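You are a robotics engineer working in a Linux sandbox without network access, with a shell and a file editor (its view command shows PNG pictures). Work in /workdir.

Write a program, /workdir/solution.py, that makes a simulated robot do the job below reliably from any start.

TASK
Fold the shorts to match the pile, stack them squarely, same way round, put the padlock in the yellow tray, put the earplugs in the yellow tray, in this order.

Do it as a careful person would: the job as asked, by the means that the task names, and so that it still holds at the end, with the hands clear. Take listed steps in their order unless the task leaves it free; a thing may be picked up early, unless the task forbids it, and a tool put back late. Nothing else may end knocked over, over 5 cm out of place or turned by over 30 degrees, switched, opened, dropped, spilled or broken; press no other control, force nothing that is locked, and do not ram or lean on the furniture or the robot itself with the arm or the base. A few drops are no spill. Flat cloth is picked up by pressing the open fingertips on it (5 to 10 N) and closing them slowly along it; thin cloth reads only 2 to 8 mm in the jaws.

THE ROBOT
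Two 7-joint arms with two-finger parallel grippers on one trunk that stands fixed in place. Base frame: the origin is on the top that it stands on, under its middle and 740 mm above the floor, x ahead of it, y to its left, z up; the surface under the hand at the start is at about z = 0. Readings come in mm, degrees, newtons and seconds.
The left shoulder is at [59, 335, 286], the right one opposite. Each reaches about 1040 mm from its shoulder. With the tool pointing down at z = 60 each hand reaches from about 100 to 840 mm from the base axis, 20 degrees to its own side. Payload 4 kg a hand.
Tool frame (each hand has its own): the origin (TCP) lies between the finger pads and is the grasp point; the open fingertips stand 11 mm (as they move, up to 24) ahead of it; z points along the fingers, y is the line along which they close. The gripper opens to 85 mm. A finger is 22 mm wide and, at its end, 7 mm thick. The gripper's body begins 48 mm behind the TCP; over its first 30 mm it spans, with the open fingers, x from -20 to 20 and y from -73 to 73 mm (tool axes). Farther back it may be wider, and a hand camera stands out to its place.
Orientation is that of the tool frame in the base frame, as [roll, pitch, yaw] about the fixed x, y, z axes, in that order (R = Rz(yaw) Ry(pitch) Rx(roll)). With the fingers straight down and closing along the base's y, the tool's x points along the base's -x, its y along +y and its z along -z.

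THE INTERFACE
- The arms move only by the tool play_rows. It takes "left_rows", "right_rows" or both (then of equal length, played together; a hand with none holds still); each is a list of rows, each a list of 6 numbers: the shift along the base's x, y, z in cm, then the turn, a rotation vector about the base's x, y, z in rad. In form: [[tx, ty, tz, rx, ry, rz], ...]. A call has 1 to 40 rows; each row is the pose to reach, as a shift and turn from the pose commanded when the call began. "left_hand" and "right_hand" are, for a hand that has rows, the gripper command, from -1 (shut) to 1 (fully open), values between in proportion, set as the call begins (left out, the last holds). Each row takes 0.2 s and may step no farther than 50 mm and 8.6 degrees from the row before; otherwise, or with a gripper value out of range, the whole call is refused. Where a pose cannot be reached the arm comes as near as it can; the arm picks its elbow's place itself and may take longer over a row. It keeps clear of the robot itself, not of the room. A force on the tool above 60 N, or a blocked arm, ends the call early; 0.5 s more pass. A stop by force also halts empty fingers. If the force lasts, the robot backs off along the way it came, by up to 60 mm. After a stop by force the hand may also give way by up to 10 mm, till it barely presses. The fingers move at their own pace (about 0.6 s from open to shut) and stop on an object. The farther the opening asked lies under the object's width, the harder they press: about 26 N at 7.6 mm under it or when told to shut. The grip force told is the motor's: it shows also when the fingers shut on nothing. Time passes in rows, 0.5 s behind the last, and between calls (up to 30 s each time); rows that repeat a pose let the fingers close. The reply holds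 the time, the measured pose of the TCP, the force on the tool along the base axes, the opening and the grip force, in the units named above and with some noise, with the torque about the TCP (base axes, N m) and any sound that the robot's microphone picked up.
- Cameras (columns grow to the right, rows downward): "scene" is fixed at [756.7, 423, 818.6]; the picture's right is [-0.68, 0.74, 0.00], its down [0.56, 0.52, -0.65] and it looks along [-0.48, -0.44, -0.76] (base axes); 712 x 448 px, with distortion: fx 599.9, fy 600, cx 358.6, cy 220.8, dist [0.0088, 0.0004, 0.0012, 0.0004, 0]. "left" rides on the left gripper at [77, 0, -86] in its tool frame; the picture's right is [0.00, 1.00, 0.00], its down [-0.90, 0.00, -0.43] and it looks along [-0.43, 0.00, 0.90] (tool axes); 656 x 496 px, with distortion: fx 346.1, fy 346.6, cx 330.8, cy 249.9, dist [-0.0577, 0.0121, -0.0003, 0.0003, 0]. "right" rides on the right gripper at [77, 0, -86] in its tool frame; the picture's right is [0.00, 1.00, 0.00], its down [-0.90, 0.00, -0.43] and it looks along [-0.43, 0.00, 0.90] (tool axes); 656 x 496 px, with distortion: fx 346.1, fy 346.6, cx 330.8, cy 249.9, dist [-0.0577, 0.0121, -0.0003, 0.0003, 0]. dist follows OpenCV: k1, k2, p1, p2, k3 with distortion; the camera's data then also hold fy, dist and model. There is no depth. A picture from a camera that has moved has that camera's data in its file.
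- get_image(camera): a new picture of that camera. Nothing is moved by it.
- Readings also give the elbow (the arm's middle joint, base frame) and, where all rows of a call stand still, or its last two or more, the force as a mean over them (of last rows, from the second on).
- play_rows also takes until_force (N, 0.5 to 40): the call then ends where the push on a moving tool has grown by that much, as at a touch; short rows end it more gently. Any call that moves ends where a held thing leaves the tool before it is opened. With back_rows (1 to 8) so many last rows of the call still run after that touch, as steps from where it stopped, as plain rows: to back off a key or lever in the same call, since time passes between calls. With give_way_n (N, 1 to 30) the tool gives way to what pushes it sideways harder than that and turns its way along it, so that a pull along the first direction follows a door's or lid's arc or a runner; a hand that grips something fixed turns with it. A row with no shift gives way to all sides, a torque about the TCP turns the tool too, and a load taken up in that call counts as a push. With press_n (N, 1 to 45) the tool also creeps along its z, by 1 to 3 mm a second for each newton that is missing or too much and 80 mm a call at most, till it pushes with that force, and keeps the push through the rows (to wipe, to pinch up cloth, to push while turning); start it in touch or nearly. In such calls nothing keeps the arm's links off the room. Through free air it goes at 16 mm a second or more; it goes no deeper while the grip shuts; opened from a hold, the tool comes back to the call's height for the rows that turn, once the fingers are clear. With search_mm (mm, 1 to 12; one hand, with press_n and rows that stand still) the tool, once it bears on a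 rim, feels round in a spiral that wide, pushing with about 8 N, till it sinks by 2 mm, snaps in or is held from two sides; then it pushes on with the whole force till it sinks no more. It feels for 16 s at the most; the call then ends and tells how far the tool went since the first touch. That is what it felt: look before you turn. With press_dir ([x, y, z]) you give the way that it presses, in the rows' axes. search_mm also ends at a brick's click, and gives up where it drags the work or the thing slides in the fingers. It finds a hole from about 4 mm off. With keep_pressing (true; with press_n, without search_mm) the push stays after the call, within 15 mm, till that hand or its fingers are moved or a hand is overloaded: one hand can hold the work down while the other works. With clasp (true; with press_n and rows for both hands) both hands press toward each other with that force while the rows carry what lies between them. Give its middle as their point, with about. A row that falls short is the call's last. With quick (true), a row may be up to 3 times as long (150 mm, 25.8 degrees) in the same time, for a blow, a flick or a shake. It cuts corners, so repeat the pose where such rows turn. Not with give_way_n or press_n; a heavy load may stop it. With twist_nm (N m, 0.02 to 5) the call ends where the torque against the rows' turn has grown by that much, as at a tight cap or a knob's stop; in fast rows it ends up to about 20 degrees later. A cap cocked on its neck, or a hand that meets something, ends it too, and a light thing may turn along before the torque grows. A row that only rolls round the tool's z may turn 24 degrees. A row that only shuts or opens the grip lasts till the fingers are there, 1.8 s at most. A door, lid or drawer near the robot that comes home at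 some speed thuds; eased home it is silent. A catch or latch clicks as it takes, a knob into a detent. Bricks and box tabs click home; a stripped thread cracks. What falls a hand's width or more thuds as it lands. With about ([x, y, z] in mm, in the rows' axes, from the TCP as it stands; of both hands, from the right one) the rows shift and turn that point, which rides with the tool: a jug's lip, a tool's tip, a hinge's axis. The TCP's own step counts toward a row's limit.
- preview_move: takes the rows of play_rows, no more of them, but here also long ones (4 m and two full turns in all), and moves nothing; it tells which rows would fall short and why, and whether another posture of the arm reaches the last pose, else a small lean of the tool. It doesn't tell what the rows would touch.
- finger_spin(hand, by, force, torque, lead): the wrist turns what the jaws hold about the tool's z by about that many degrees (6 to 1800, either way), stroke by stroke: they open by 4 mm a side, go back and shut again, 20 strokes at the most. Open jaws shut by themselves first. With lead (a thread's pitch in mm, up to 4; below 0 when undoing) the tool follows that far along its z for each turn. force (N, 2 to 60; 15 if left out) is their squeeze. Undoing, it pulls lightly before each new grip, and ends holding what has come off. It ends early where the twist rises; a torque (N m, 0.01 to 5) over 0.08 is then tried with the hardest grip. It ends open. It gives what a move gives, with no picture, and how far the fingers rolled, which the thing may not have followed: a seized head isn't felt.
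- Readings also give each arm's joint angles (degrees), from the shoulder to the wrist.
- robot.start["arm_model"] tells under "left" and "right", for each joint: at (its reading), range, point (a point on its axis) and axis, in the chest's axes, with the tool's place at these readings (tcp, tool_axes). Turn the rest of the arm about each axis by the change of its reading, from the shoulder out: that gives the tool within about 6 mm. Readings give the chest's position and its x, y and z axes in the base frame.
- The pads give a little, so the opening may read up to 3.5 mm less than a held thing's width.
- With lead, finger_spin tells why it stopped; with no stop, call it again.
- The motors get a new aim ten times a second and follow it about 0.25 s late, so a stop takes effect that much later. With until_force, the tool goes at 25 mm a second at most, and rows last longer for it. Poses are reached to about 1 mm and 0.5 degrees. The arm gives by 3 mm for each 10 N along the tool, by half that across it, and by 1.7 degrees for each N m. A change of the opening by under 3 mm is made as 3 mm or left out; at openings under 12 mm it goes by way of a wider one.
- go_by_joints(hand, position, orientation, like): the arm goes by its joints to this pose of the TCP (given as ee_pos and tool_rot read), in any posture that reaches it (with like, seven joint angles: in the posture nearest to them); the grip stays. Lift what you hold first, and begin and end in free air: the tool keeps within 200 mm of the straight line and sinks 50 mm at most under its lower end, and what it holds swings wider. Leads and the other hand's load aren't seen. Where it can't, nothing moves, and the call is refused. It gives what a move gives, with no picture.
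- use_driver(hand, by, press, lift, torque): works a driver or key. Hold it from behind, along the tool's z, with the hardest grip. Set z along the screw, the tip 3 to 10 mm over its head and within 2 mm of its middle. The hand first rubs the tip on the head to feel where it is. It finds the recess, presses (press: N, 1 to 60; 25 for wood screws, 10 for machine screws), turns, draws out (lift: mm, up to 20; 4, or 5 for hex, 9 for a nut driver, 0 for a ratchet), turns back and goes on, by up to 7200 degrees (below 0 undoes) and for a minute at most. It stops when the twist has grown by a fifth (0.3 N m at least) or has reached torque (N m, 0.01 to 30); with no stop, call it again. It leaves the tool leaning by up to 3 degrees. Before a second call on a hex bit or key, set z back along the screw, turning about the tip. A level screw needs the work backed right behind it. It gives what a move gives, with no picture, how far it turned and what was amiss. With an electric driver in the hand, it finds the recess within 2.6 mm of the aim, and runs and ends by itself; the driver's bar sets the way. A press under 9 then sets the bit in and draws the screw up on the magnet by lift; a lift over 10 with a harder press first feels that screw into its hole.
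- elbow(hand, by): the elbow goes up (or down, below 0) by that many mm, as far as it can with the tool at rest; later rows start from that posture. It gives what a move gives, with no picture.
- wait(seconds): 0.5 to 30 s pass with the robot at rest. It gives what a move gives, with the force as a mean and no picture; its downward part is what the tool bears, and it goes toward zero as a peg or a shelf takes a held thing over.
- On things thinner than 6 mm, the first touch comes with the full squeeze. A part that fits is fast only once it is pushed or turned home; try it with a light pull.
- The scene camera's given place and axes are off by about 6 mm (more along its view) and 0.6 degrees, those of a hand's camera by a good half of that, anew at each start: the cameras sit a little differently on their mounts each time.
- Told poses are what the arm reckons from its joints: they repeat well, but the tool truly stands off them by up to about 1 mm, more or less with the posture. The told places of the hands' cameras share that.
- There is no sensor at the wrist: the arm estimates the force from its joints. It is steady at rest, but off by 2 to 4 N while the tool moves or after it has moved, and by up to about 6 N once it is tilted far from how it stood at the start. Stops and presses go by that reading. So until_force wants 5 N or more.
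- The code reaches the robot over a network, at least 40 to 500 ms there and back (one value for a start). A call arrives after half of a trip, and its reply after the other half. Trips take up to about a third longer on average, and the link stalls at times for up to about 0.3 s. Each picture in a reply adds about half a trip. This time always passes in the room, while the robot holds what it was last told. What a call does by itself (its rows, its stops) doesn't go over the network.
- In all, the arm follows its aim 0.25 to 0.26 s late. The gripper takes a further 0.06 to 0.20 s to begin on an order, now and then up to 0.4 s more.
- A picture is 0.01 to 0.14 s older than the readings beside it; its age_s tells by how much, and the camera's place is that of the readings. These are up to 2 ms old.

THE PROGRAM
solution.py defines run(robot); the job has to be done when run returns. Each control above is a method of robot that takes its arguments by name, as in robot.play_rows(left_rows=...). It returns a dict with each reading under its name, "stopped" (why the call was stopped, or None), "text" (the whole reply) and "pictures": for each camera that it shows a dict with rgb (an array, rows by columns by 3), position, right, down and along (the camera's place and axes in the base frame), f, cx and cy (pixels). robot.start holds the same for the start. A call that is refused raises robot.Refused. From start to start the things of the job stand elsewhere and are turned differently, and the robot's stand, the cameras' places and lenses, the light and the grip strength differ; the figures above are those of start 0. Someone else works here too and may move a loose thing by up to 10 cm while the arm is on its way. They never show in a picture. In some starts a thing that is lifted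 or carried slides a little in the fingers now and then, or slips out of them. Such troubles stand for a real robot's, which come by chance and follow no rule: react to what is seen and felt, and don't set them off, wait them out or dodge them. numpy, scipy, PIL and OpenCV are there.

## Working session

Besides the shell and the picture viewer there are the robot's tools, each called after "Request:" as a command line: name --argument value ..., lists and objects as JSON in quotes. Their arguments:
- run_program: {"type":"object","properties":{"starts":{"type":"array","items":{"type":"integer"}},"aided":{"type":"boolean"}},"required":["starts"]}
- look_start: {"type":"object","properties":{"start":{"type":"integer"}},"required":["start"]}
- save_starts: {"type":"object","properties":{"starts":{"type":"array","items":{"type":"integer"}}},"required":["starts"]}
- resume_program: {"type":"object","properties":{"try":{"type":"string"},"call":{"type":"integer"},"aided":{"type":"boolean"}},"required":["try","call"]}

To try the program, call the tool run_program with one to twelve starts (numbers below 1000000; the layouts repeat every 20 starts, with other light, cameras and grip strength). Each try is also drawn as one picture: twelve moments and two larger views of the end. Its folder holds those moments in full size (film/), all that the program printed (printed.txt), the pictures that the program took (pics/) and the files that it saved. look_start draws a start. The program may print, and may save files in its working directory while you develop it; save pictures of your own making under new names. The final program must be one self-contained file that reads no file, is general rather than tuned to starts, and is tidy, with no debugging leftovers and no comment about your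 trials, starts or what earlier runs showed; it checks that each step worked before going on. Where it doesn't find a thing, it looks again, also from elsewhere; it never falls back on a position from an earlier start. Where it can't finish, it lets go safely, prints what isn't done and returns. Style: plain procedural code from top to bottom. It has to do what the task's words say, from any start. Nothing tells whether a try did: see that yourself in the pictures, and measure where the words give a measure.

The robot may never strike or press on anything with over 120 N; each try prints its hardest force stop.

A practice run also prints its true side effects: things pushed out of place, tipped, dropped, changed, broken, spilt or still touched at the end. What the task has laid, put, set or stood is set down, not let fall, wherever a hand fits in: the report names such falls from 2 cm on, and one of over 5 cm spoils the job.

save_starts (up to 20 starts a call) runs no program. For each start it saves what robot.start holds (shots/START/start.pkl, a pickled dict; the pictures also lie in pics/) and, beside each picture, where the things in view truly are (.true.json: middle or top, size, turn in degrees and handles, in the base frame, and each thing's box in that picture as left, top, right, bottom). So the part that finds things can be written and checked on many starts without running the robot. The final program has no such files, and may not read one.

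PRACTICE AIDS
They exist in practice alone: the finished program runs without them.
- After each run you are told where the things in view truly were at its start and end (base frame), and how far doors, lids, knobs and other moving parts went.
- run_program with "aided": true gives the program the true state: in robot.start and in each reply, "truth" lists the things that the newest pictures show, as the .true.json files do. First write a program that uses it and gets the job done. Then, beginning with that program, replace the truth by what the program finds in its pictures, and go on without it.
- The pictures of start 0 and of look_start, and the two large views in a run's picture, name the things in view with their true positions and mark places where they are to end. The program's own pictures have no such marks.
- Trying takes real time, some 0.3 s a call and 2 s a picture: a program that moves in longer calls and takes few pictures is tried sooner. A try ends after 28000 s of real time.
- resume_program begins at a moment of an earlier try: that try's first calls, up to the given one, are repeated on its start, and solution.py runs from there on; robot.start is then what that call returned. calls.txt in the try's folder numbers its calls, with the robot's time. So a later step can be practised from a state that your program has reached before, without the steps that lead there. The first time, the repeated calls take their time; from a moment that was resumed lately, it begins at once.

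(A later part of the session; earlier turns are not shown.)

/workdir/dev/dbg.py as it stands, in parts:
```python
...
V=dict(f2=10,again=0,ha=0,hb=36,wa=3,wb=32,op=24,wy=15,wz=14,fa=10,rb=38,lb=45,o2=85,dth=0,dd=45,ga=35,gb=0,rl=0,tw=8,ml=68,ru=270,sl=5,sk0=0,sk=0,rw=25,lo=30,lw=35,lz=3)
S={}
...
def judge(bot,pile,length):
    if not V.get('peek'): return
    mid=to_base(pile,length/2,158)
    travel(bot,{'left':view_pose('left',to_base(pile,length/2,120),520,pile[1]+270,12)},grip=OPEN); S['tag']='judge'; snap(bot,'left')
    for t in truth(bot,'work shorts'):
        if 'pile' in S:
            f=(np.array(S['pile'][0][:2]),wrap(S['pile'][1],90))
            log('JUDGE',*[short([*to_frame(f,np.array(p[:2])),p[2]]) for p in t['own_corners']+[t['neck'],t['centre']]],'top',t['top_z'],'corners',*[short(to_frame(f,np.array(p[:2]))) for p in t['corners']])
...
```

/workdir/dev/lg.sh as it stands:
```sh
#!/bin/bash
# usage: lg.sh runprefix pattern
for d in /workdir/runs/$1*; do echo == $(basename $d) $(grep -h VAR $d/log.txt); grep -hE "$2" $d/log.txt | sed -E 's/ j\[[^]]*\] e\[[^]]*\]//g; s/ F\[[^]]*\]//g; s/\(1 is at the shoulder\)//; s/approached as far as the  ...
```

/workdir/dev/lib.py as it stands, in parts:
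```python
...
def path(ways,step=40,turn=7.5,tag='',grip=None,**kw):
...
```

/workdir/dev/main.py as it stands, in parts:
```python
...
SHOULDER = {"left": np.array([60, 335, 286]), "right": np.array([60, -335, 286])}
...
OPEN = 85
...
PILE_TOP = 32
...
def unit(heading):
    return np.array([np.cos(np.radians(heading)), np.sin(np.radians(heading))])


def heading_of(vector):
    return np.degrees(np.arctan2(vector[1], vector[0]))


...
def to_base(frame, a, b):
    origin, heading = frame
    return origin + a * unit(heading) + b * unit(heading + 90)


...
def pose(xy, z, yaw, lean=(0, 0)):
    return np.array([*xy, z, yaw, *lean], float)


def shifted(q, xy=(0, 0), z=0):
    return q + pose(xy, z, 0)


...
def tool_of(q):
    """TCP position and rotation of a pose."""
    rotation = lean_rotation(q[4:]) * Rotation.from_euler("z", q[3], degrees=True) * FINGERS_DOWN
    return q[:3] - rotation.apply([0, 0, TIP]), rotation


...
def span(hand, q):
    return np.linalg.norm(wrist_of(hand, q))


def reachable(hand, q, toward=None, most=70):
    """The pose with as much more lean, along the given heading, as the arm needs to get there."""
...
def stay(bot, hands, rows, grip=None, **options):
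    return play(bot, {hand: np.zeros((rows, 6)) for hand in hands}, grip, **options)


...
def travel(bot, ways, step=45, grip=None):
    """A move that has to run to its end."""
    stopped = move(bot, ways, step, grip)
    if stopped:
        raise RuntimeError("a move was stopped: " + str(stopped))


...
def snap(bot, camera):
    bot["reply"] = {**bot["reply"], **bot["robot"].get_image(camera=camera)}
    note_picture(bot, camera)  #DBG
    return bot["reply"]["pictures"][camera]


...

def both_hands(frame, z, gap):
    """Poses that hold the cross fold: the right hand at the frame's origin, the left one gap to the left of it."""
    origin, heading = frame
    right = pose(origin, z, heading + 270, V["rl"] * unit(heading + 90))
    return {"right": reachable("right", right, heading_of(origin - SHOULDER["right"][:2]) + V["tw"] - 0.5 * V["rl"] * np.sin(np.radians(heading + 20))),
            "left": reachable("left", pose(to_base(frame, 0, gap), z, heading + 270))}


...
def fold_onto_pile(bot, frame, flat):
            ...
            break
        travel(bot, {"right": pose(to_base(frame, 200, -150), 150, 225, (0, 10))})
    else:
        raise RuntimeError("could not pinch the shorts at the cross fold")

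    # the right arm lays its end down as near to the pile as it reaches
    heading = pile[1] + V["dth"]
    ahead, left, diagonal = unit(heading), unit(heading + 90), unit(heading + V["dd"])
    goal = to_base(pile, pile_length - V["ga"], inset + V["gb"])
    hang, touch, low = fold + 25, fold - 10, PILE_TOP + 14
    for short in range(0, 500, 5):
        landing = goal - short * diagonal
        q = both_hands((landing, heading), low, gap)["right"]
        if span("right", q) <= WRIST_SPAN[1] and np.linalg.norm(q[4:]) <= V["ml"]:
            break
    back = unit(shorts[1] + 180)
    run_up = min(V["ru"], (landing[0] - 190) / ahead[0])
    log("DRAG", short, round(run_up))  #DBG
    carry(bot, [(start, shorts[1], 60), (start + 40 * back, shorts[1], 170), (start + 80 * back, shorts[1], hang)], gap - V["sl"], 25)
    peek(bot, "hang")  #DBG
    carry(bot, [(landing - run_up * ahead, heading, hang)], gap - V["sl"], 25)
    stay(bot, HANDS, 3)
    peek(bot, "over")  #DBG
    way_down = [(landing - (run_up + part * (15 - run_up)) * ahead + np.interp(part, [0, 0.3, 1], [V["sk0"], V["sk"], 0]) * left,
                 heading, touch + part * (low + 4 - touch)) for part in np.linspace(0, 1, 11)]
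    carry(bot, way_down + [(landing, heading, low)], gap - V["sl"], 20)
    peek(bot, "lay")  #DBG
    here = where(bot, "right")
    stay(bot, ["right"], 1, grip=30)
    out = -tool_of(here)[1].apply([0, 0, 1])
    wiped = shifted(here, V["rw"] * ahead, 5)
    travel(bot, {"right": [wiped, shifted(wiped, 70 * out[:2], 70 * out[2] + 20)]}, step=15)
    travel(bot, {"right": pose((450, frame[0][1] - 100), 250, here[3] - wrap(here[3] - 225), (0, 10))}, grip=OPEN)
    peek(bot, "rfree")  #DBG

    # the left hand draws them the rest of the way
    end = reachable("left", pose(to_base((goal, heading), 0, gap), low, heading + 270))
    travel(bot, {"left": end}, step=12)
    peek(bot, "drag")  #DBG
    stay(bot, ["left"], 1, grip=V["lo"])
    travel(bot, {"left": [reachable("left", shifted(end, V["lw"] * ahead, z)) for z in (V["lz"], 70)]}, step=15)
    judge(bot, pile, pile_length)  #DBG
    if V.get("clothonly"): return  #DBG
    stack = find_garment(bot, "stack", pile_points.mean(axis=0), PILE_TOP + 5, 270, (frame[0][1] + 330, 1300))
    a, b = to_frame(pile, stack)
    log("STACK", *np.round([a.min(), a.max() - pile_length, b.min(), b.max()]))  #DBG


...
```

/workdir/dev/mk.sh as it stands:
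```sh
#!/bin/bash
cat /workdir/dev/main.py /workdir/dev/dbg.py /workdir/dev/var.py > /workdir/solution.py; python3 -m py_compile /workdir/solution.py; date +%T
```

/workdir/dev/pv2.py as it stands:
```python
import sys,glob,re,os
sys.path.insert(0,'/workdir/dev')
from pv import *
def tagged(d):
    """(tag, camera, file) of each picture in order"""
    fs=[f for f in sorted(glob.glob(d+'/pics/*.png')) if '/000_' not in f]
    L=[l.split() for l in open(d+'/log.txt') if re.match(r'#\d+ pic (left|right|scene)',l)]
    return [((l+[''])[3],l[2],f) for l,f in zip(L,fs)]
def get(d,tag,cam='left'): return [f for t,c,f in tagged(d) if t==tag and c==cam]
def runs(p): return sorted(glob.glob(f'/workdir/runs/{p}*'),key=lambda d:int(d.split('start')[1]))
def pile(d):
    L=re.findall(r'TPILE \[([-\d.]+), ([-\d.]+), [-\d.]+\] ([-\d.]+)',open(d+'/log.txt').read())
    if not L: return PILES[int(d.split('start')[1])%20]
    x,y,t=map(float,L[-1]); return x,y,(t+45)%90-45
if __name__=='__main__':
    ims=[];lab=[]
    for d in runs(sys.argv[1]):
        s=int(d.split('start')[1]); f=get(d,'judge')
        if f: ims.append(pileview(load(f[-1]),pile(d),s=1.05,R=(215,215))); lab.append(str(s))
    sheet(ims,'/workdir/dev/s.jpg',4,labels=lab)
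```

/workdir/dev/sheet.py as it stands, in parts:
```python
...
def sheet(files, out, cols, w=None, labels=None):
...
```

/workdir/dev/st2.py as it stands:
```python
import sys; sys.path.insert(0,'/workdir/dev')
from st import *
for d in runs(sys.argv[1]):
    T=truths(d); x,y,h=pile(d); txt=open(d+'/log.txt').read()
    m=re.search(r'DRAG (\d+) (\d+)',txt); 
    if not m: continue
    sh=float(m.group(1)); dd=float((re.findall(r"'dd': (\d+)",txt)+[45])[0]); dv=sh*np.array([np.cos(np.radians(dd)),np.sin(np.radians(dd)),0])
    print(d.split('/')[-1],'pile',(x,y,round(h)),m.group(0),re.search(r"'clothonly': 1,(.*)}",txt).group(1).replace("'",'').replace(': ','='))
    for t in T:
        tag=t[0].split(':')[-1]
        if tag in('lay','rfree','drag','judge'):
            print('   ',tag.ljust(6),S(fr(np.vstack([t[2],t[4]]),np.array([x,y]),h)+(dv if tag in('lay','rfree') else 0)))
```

```bash
cd /workdir; python3 dev/st.py 018; python3 dev/st2.py 018; dev/lg.sh 018 'stopped|reach|short' 260 | grep -v '^=='; python3 dev/pv2.py 018
```

```text
018_start40 [[478,298,17],[475,319,3],[-4,195,5],[6,178,26]] neck [-2,4,11] top 27.0 fold [1,6] 0.2 w 312.0
018_start41 [[484,293,16],[474,319,3],[-2,193,6],[13,180,26]] neck [0,5,13] top 26.0 fold [1,8] -0.9 w 321.0
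018_start43 [[482,298,15],[477,319,2],[-1,195,6],[7,182,27]] neck [0,5,12] top 29.0 fold [-2,6] 0.2 w 314.0
018_start44 [[480,293,13],[473,319,3],[-3,191,6],[6,177,28]] neck [-1,1,10] top 28.0 fold [-3,2] 0.2 w 316.0
018_start47 [[478,290,20],[476,319,3],[-2,194,5],[11,176,26]] neck [2,-2,12] top 27.0 fold [5,-2] 0.2 w 318.0
018_start48 [[478,286,15],[475,318,3],[-3,193,5],[5,175,26]] neck [-1,-1,8] top 30.0 fold [-2,-7] 0.2 w 320.0
018_start49 [[476,303,13],[477,319,2],[-2,196,5],[1,182,23]] neck [0,-1,6] top 32.0 fold [-11,-4] 1.3 w 313.0
018_start51 [[479,291,16],[475,319,3],[-3,193,5],[6,173,24]] neck [-1,-2,9] top 25.0 fold [2,-7] -0.9 w 328.0
018_start52 [[473,310,20],[473,321,2],[-3,190,5],[9,185,24]] neck [2,4,16] top 25.0 fold [3,8] 1.3 w 305.0
018_start54 [[480,292,17],[474,318,3],[-4,194,5],[8,174,29]] neck [-2,0,10] top 29.0 fold [3,0] 0.2 w 318.0
018_start58 [[479,289,16],[476,322,3],[-1,194,6],[11,170,22]] neck [3,-2,4] top 24.0 fold [9,-3] 0.2 w 322.0
018_start59 [[476,288,13],[474,320,2],[-3,193,6],[7,174,26]] neck [-1,0,9] top 27.0 fold [1,1] -0.9 w 326.0
[[481,-315,7],[479,319,7],[-1,198,7],[2,-195,11]]
018_start40 pile (445.0, 778.0, -1) DRAG 115 270  rl=30, sk=35, lo=44, lw=14, lz=10
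    lay    [[-48,130,32],[-53,147,46],[-142,35,4],[-135,29,21],[-140,-150,12]]
    rfree  [[-46,130,32],[-52,147,46],[-142,35,4],[-135,29,21],[-140,-149,12]]
    drag   [[-51,125,33],[-57,144,46],[-159,34,32],[-143,29,55],[-156,-147,49]]
    judge  [[-51,126,33],[-57,145,45],[-159,34,32],[-143,30,55],[-155,-147,49]]
018_start41 pile (428.0, 824.0, 18) DRAG 200 270  rl=30, lo=44, lw=14, lz=10
    lay    [[-31,139,2],[-47,147,5],[-155,33,7],[-134,22,26],[-137,-154,22]]
    rfree  [[-30,138,2],[-47,148,4],[-154,34,6],[-133,22,26],[-139,-154,18]]
    drag   [[-49,119,33],[-60,137,33],[-161,32,31],[-136,28,55],[-153,-152,53]]
    judge  [[-48,120,33],[-60,138,33],[-161,32,31],[-136,28,55],[-152,-151,53]]
018_start43 pile (394.0, 731.0, -21) DRAG 0 270  rl=0, lo=44, lw=14, lz=10
    lay    [[-46,124,33],[-56,146,49],[-157,46,33],[-142,37,55],[-165,-143,47]]
    rfree  [[-43,126,33],[-52,147,48],[-151,43,37],[-133,25,58],[-150,-149,50]]
    drag   [[-43,126,33],[-53,148,47],[-151,43,37],[-133,25,58],[-150,-149,50]]
    judge  [[-43,126,33],[-52,149,45],[-151,43,36],[-133,26,58],[-149,-147,52]]
018_start44 pile (464.0, 675.0, 2) DRAG 35 270  rl=30, lo=44, lw=14, lz=10
    lay    [[-46,135,33],[-68,143,32],[-158,24,9],[-146,30,39],[-142,-156,34]]
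    rfree  [[-45,135,33],[-68,141,33],[-155,12,14],[-139,14,48],[-126,-167,26]]
    drag   [[-52,131,33],[-72,139,32],[-163,14,36],[-140,15,54],[-137,-166,54]]
    judge  [[-52,131,33],[-72,139,31],[-163,14,36],[-140,16,54],[-136,-165,54]]
018_start47 pile (339.0, 824.0, 17) DRAG 160 195  rl=30, sk=35, dd=38, lo=44, lw=14, lz=10
    lay    [[26,153,33],[-1,168,7],[-122,64,4],[-118,48,27],[-108,-128,4]]
    rfree  [[27,154,33],[-1,169,7],[-122,64,3],[-117,47,26],[-109,-128,4]]
    drag   [[-15,140,33],[-36,162,34],[-162,58,19],[-141,46,60],[-164,-133,44]]
    judge  [[-15,140,33],[-36,163,33],[-163,59,19],[-140,47,60],[-164,-133,44]]
018_start48 pile (387.0, 636.0, -2) DRAG 0 270  rl=0, sk=35, lo=30, lw=35, lz=22
    lay    [[-16,148,33],[-52,156,31],[-156,33,35],[-137,29,58],[-147,-152,45]]
    rfree  [[-14,149,33],[-51,157,32],[-154,34,36],[-134,27,59],[-143,-152,47]]
    drag   [[-14,149,33],[-51,157,32],[-154,34,36],[-133,27,59],[-143,-152,47]]
    judge  [[-14,149,33],[-51,158,32],[-154,35,36],[-134,28,58],[-142,-151,47]]
018_start49 pile (376.0, 732.0, -16) DRAG 0 256  rl=30, sk=35, lo=30, lw=35, lz=22
    lay    [[-41,141,33],[-80,139,22],[-150,30,36],[-143,31,54],[-139,-160,44]]
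    rfree  [[-40,142,33],[-80,140,25],[-146,23,37],[-138,21,57],[-127,-167,45]]
    drag   [[-40,142,33],[-80,140,24],[-146,24,37],[-138,21,56],[-127,-166,45]]
    judge  [[-41,141,33],[-81,140,24],[-146,24,37],[-138,23,57],[-127,-166,46]]
018_start51 pile (440.0, 717.0, 18) DRAG 90 270  rl=0, lo=30, lw=35, lz=22
    lay    [[-14,123,33],[-44,146,35],[-144,25,5],[-136,11,20],[-128,-166,7]]
    rfree  [[-11,125,33],[-41,148,35],[-142,25,5],[-133,11,21],[-123,-167,7]]
    drag   [[-33,124,33],[-49,147,34],[-158,30,31],[-140,19,53],[-145,-160,49]]
    judge  [[-32,124,33],[-49,147,34],[-158,30,31],[-132,35,52],[-143,-145,57]]
018_start52 pile (388.0, 785.0, 3) DRAG 110 229  rl=30, lo=30, lw=35, lz=22
    lay    [[-14,121,33],[-53,143,29],[-135,33,4],[-132,29,21],[-138,-153,17]]
    rfree  [[-13,122,33],[-52,144,29],[-136,33,3],[-132,30,20],[-138,-152,15]]
    drag   [[-45,102,33],[-67,139,47],[-160,28,31],[-143,34,52],[-156,-147,55]]
    judge  [[-44,102,33],[-67,139,44],[-160,28,31],[-143,35,51],[-156,-147,55]]
018_start54 pile (398.0, 780.0, 7) DRAG 110 247  rl=0, sk=35, dd=38, lo=30, lw=35, lz=22
    lay    [[-23,144,32],[-42,163,42],[-143,33,4],[-132,30,19],[-139,-152,10]]
    rfree  [[-22,144,32],[-41,163,41],[-143,33,4],[-132,30,19],[-139,-151,10]]
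    drag   [[-35,136,33],[-41,166,29],[-162,48,28],[-142,46,51],[-168,-136,47]]
    judge  [[-35,137,33],[-41,166,27],[-162,48,28],[-142,48,50],[-167,-134,49]]
018_start58 pile (384.0, 834.0, 12) DRAG 165 230  rl=0, sk=35, lo=44, lw=14, lz=10
    lay    [[0,148,33],[-22,165,7],[-145,55,6],[-131,30,19],[-143,-137,2]]
    rfree  [[1,148,33],[-21,165,6],[-145,54,6],[-129,26,24],[-141,-140,4]]
    drag   [[-37,123,33],[-58,155,31],[-162,38,31],[-138,21,50],[-151,-157,44]]
    judge  [[-37,124,33],[-58,155,30],[-162,38,31],[-138,21,50],[-151,-157,44]]
018_start59 pile (392.0, 800.0, 5) DRAG 125 233  rl=30, sk=35, sk0=20, lo=30, lw=35, lz=22
    lay    [[4,143,33],[-41,160,6],[-127,44,4],[-136,26,19],[-121,-145,5]]
    rfree  [[5,144,33],[-39,161,5],[-127,44,4],[-136,26,19],[-122,-145,5]]
    drag   [[-23,126,33],[-59,158,20],[-165,44,25],[-154,35,52],[-164,-146,43]]
    judge  [[-23,126,34],[-59,159,20],[-165,44,23],[-155,35,51],[-164,-146,44]]
```

View /workdir/dev/s.jpg

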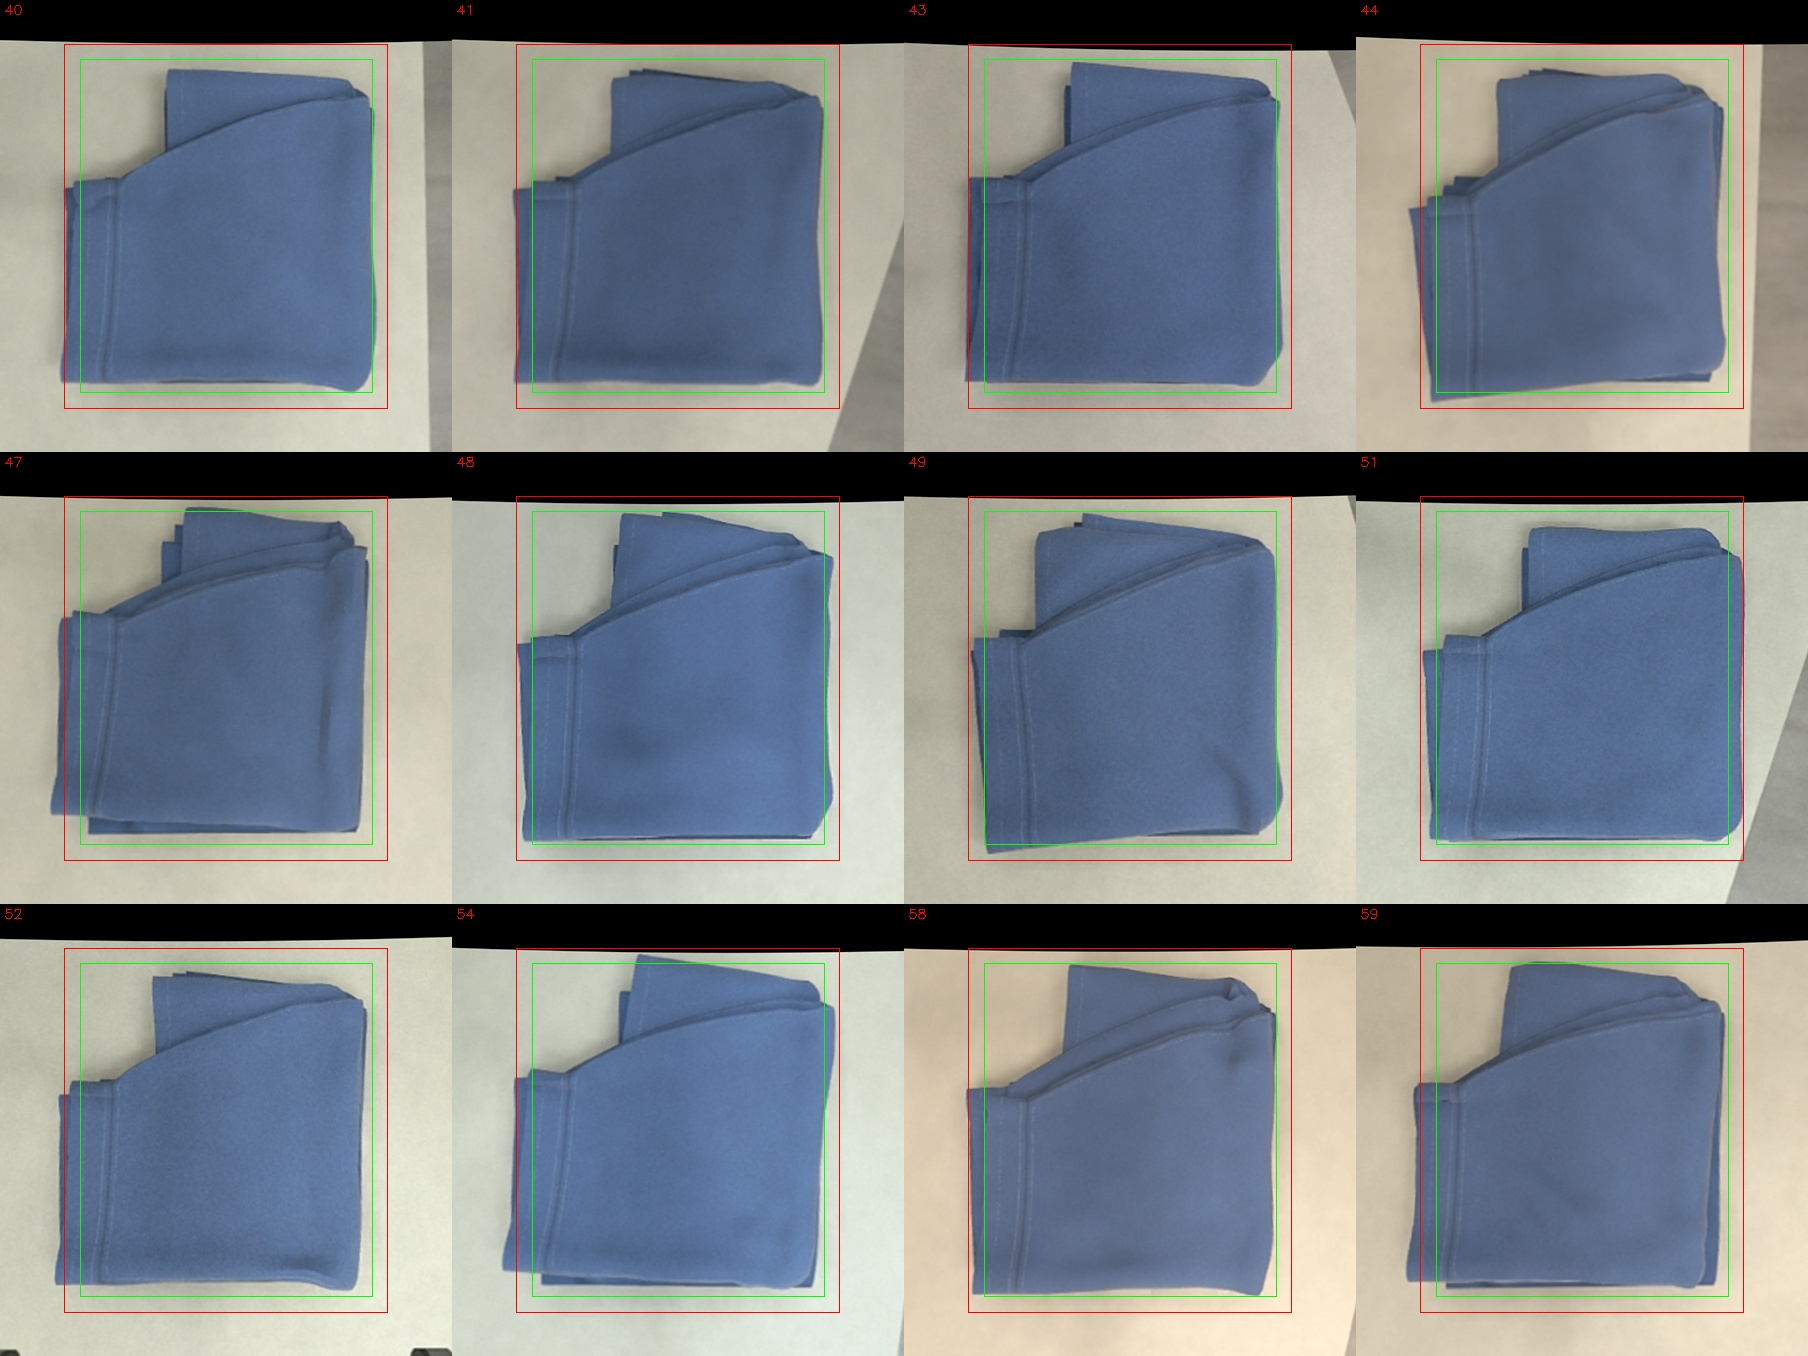

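```bash
cd /workdir; for d in runs/018_*; do echo $(basename $d) $(grep -h "^VAR" $d/log.txt | sed "s/.*clothonly': 1,//; s/[' ]//g") $(grep -h JUDGE $d/log.txt | sed 's/.*top/top/') $(grep -h " carry " $d/log.txt | sed -n '1p;$p' | grep -o ' o[0-9.]* g[0-9.]*' | tr -d '\n') $(grep -h "^PILE" $d/log.txt | awk '{print $(NF-1)}'); done; python3 - <<'E'
import sys; sys.path.insert(0,'/workdir/dev')
from pv2 import *
ims=[];lab=[]
for d in runs('018'):
    s=int(d.split('start')[1])
    im=cv2.imread(get(d,'over')[-1])[:400,130:530]
    ims.append((255*(im/255.)**.6).astype('u1')); lab.append(str(s))
sheet(ims,'/workdir/dev/s.jpg',6,w=320,labels=lab)
E
sed -n '/^HALF/,$p' runs/018_start43/log.txt | grep -v "TRUTH\|pic\|TPILE\|TOBJ" | cut -c1-300
```

```text
018_start40 rl:30,sk:35,lo:44,lw:14,lz:10} top 63.0 corners [-156,-151] [122,-154] [122,127] [-57,145] o9.2 g15.9 o7.5 g17.8 o9.5 g17.2 o7.5 g18.5 272.5
018_start41 rl:30,lo:44,lw:14,lz:10} top 73.0 corners [-60,138] [-153,-152] [126,-151] [124,119] o6.8 g17.5 o11.2 g24.4 o7.2 g18.6 o10.3 g23.1 270.7
018_start43 rl:0,lo:44,lw:14,lz:10} top 66.0 corners [-149,-147] [130,-144] [121,129] [-52,149] o8.4 g16.5 o10.9 g17.8 o8.7 g18.0 o9.2 g23.5 274.6
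018_start44 rl:30,lo:44,lw:14,lz:10} top 73.0 corners [-72,139] [-137,-167] [131,-137] [117,126] o11.2 g22.0 o7.6 g17.7 o11.2 g21.6 o8.5 g18.7 269.8
018_start47 rl:30,sk:35,dd:38,lo:44,lw:14,lz:10} top 85.0 corners [-163,59] [-164,-133] [127,-140] [108,148] o7.3 g22.8 o6.8 g25.4 o7.3 g22.6 o6.5 g24.8 270.2
018_start48 rl:0,sk:35,lo:30,lw:35,lz:22} top 77.0 corners [-53,154] [-142,-151] [126,-143] [142,114] o6.4 g28.9 o10.4 g36.5 o6.4 g29.2 o8.7 g35.4 273.2
018_start49 rl:30,sk:35,lo:30,lw:35,lz:22} top 74.0 corners [-127,-166] [132,-137] [130,123] [-81,140] o8.8 g33.8 o7.6 g36.0 o9.2 g34.1 o7.6 g35.6 274.9
018_start51 rl:0,lo:30,lw:35,lz:22} top 62.0 corners [-49,147] [-144,-150] [143,-137] [147,117] o8.0 g14.4 o7.0 g21.7 o8.3 g15.2 o7.0 g22.0 272.3
018_start52 rl:30,lo:30,lw:35,lz:22} top 70.0 corners [-67,139] [-157,-153] [119,-152] [129,116] o8.1 g27.1 o7.1 g11.9 o8.4 g27.8 o7.8 g12.4 269.0
018_start54 rl:0,sk:35,dd:38,lo:30,lw:35,lz:22} top 69.0 corners [-41,166] [-167,-137] [118,-137] [133,119] o9.1 g29.2 o8.3 g31.4 o9.6 g30.2 o6.8 g26.1 272.9
018_start58 rl:0,sk:35,lo:44,lw:14,lz:10} top 74.0 corners [-58,155] [-151,-157] [119,-154] [121,115] o6.7 g20.2 o6.7 g30.3 o6.7 g20.6 o6.4 g29.5 269.9
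018_start59 rl:30,sk:35,sk0:20,lo:30,lw:35,lz:22} top 68.0 corners [-67,158] [-164,-146] [102,-150] [120,123] o9.7 g25.5 o9.2 g28.3 o9.7 g25.9 o8.8 g28.0 268.3
HALF [127.9 201.2] 0.0 482.0 0.495 233 314.0
#26 t54.7 fold_onto_pile r [413.5,238.7,101.9] [-90,0,0] F[1.7,-1.9,-1.2] o85.1 g0.0 j[44,68,-55,42,50,86,13] e[345,-69,451] | l [411.5,433.8,99.6] [-90,0,0] F[-0.4,-1.0,-0.2] o85.1 g0.1 j[-8,23,11,117,-7,40,-67] e[224,358,671]
#27 t56.2 pinch r [412.3,239.2,2.7] [-90,0,0] F[2.4,-1.8,1.2] o85.1 g0.1 j[42,74,-53,47,53,76,10] e[363,-62,405] | l [413.4,435.2,3.1] [-90,0,0] F[-0.1,-0.6,0.4] o85.1 g0.0 j[-11,36,8,121,-11,23,-62] e[303,383,625]
#28 t58.1 pinch l [413.1,435.0,-7.8] [-90,0,0] F[0.7,-1.0,5.6] o85.1 g0.7 j[-12,38,7,122,-12,21,-62] e[311,387,617] | r [412.4,239.4,-8.0] [-90,0,0] F[2.1,-2.2,7.0] o85.1 g0.1 j[42,75,-53,48,53,75,10] e[363,-62,400]
#29 t62.0 pinch l [414.5,434.8,6.5] [-90,0,0] F[-1.4,-1.6,11.0] o10.9 g21.8 j[-12,36,7,122,-12,23,-62] e[299,384,628] | r [412.3,241.6,7.2] [-90,0,0] F[2.7,0.8,9.1] o12.3 g21.2 j[43,74,-53,47,52,76,11] e[361,-62,408]
DRAG 0 270
#31 t65.8 carry l [331.0,429.4,304.7] [-90,0,0] F[-1.0,-1.1,-0.6] o8.4 g16.5 j[-5,-3,15,105,1,78,-71] e[41,333,706] | r [331.7,236.1,301.4] [-90,1,2] F[0.0,0.1,-2.1] o10.9 g17.8 j[52,54,-57,31,45,104,11] e[273,-71,540]
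#33 t72.2 carry l [259.6,862.9,308.1] [-112,0,0] F[-3.2,-6.2,-1.9] o8.4 g15.9 j[-61,38,20,49,-12,95,8] e[181,561,616] | r [193.2,688.6,305.8] [-112,0,70] F[3.1,6.3,-4.3] o9.2 g22.7 j[76,78,-61,11,49,27,-11] e[170,65,378]
#34 t73.5 fold_onto_pile l [259.6,862.9,308.2] [-112,0,0] F[-3.4,-6.1,-1.6] o8.4 g16.7 j[-61,38,20,49,-12,95,8] e[181,560,617] | r [193.2,688.5,306.6] [-112,0,70] F[3.1,6.2,-4.4] o9.2 g22.7 j[76,78,-61,11,49,27,-11] e[171,65,379]
#36 t79.2 carry l [511.9,763.9,48.5] [-112,0,0] F[-6.3,-7.0,4.0] o8.7 g18.0 j[-36,56,17,62,-15,64,-15] e[338,542,519] | r [436.8,590.6,57.4] [-112,15,61] F[2.4,7.0,3.0] o9.2 g23.5 j[55,88,-46,30,58,9,-17] e[307,10,304]
#38 t82.3 fold_onto_pile r [436.0,592.8,59.7] [-112,15,61] F[0.0,0.1,-1.6] o30.0 g0.0 j[56,88,-46,30,58,10,-18] e[303,13,307]
#39 t84.7 fold_onto_pile r [449.3,514.9,104.1] [-111,15,61] F[0.9,1.1,0.0] o30.0 g0.0 j[52,70,-20,58,47,-8,-29] e[307,-22,431]
#40 t87.6 fold_onto_pile r [449.0,101.6,250.1] [-135,0,10] F[0.0,-0.1,-0.7] o85.1 g0.0 j[19,42,-52,67,27,76,-20] e[326,-246,601]
#42 t88.8 fold_onto_pile l [514.6,767.5,47.5] [-112,0,0] F[-1.8,-4.1,4.3] o8.7 g17.1 j[-37,56,17,61,-16,64,-15] e[338,545,516]
#44 t91.3 fold_onto_pile l [514.3,766.8,47.9] [-112,0,0] F[-2.5,1.4,1.0] o44.8 g0.0 j[-37,56,17,61,-16,64,-15] e[337,544,517]
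#45 t93.4 fold_onto_pile l [526.7,765.1,113.0] [-112,0,0] F[-1.4,-2.0,1.6] o44.8 g0.1 j[-36,54,18,54,-15,74,-17] e[331,535,533]
#46 t96.5 judge l [359.1,652.4,396.9] [-112,4,11] F[-0.6,0.3,0.6] o84.8 g0.0 j[-26,9,22,78,1,83,-21] e[117,363,700]
JUDGE [-43,126,33] [-52,149,45] [-151,43,36] [-133,26,58] [-149,-147,52] [15,-21,42] top 66.0 corners [-149,-147] [130,-144] [121,129] [-52,149]
```

View /workdir/dev/s.jpg

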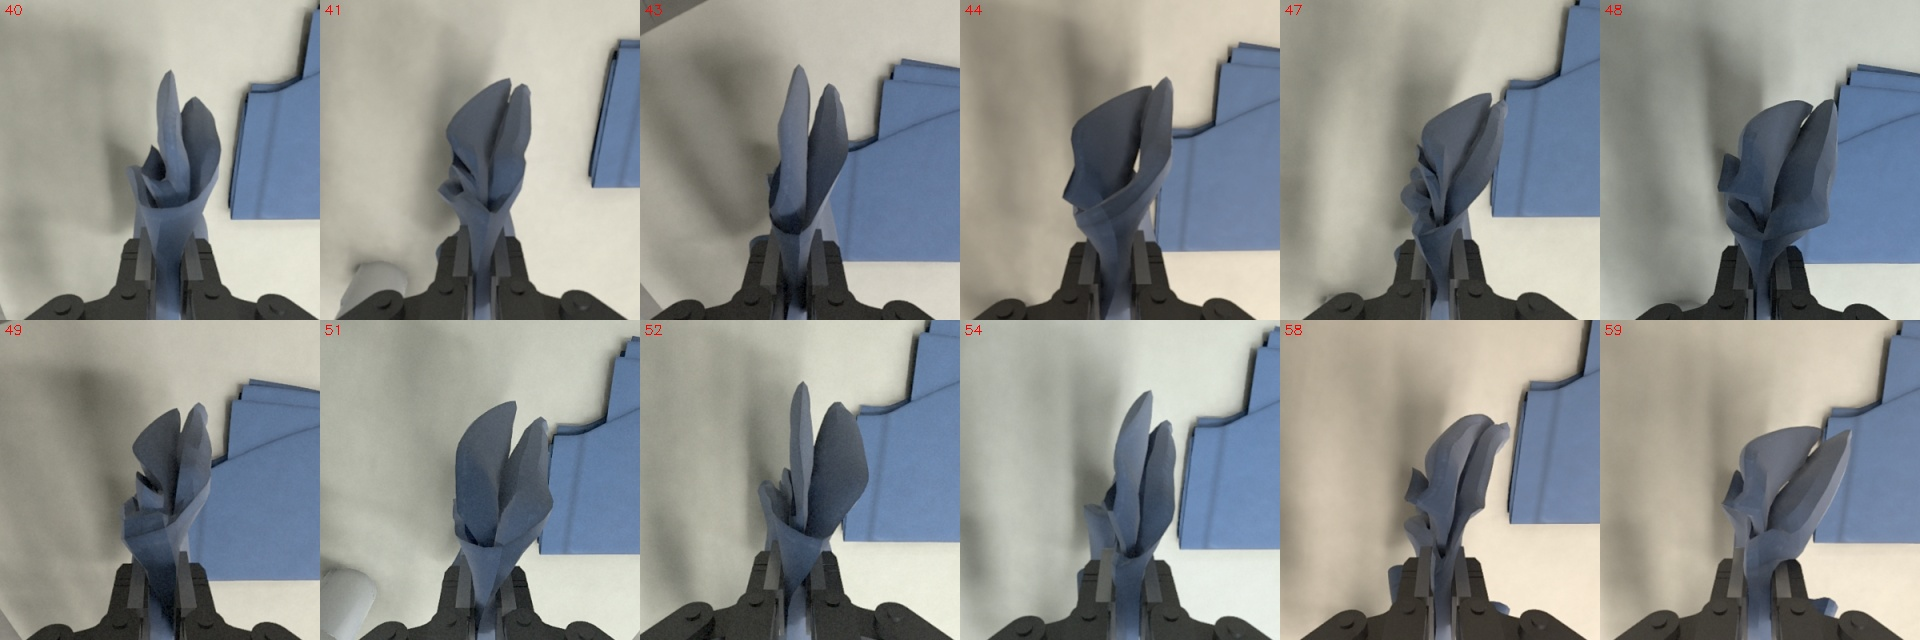

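```bash
cd /workdir; python3 - <<'E'
import re
s=open('dev/main.py').read()
s=s.replace('''def both_hands(frame, z, gap):
    """Poses that hold the cross fold: the right hand at the frame's origin, the left one gap to the left of it."""
    origin, heading = frame
    right = pose(origin, z, heading + 270, V["rl"] * unit(heading + 90))
    return {"right": reachable("right", right, heading_of(origin - SHOULDER["right"][:2]) + V["tw"] - 0.5 * V["rl"] * np.sin(np.radians(heading + 20))),
''','''def both_hands(frame, z, gap):
    """Poses that hold the cross fold: the right hand at the frame's origin, the left one gap to the left of it."""
    origin, heading = frame
    right = pose(origin, z, heading + 270)
    return {"right": reachable("right", right, heading_of(origin - SHOULDER["right"][:2]) + V["tw"]),
''')
s=s.replace('''goal = to_base(pile, pile_length - V["ga"], inset + V["gb"])''','''goal = to_base(pile, pile_length - V["ga"], inset + V["gb"] + V["sl"])''')
s=s.replace('''(start + 80 * back, shorts[1], hang)], gap - V["sl"], 25)''','''(start + 80 * back, shorts[1], hang)], gap - 3, 25)
    gap -= V["sl"]''').replace('gap - V["sl"], 2','gap, 2')
s=s.replace('''    stay(bot, ["right"], 1, grip=30)
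    out = -tool_of(here)[1].apply([0, 0, 1])
    wiped = shifted(here, V["rw"] * ahead, 5)
    travel(bot, {"right": [wiped, shifted(wiped, 70 * out[:2], 70 * out[2] + 20)]}, step=15)
''','''    stay(bot, ["right"], 1, grip=V["ro"])
    travel(bot, {"right": [shifted(here, V["rw"] * ahead, V["rz"]), shifted(here, V["rw"] * ahead - 30 * left, 70)]}, step=15)
''')
s=s.replace('''    judge(bot, pile, pile_length)  #DBG
''','''    judge(bot, pile, pile_length)  #DBG
    pats(bot, pile, pile_length)  #DBG
''')
open('dev/main.py','w').write(s)
d=open('dev/dbg.py').read()
d=re.sub(r'V=dict\(.*\)\n','V=dict(f2=10,again=0,ha=-12,hb=23,wa=-9,wb=36,op=24,wy=15,wz=14,fa=-4,rb=38,lb=45,o2=85,dth=0,dd=45,ga=33,gb=-4,tw=8,ml=68,ru=260,sl=11,sk0=0,sk=30,ro=44,rw=14,rz=10,lo=30,lw=35,lz=22,pf=12,pu=15)\n',d,count=1)
d+='''def side(bot,pile,length):
    q=pose(to_base(pile,length+30,-190),130,pile[1]+270,40*unit(pile[1]+90))
    while span('right',q)>715: q=shifted(q,(0,-5))
    travel(bot,{'right':q},grip=OPEN); S['tag']='side'; snap(bot,'right')
def pats(bot,pile,length):
    side(bot,pile,length)
    for a,b in ((length-V['pu'],215),(length-V['pu'],65),(20,140)):
        q=reachable('left',pose(to_base(pile,a,b),PILE_TOP+12,pile[1]+180))
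        travel(bot,{'left':[reachable('left',shifted(q,z=60)),q]},step=35,grip=70)
        stay(bot,['left'],6,press_n=V['pf'],press_dir=[0,0,-1])
        travel(bot,{'left':reachable('left',shifted(q,z=60))},step=35)
        S['tag']='pat'; snap(bot,'right')
    judge(bot,pile,length); S['tag']='side'; snap(bot,'right')
'''
open('dev/dbg.py','w').write(d)
E
cat > dev/var.py <<'E'
def variant(lay):
    v=dict(peek='over lay rfree drag')
    v['clothonly']=1
    A=dict(); B=dict(pf=25); C=dict(ro=30,rw=30,rz=22); D=dict(lo=30,lw=40,lz=12,pf=25)
    v.update({2:A,5:B,6:A,10:C,13:D,15:C,16:D,17:A,3:C,7:B,9:B,18:D}[lay])
    return v
E
dev/mk.sh
```

```text
20:40:17
```

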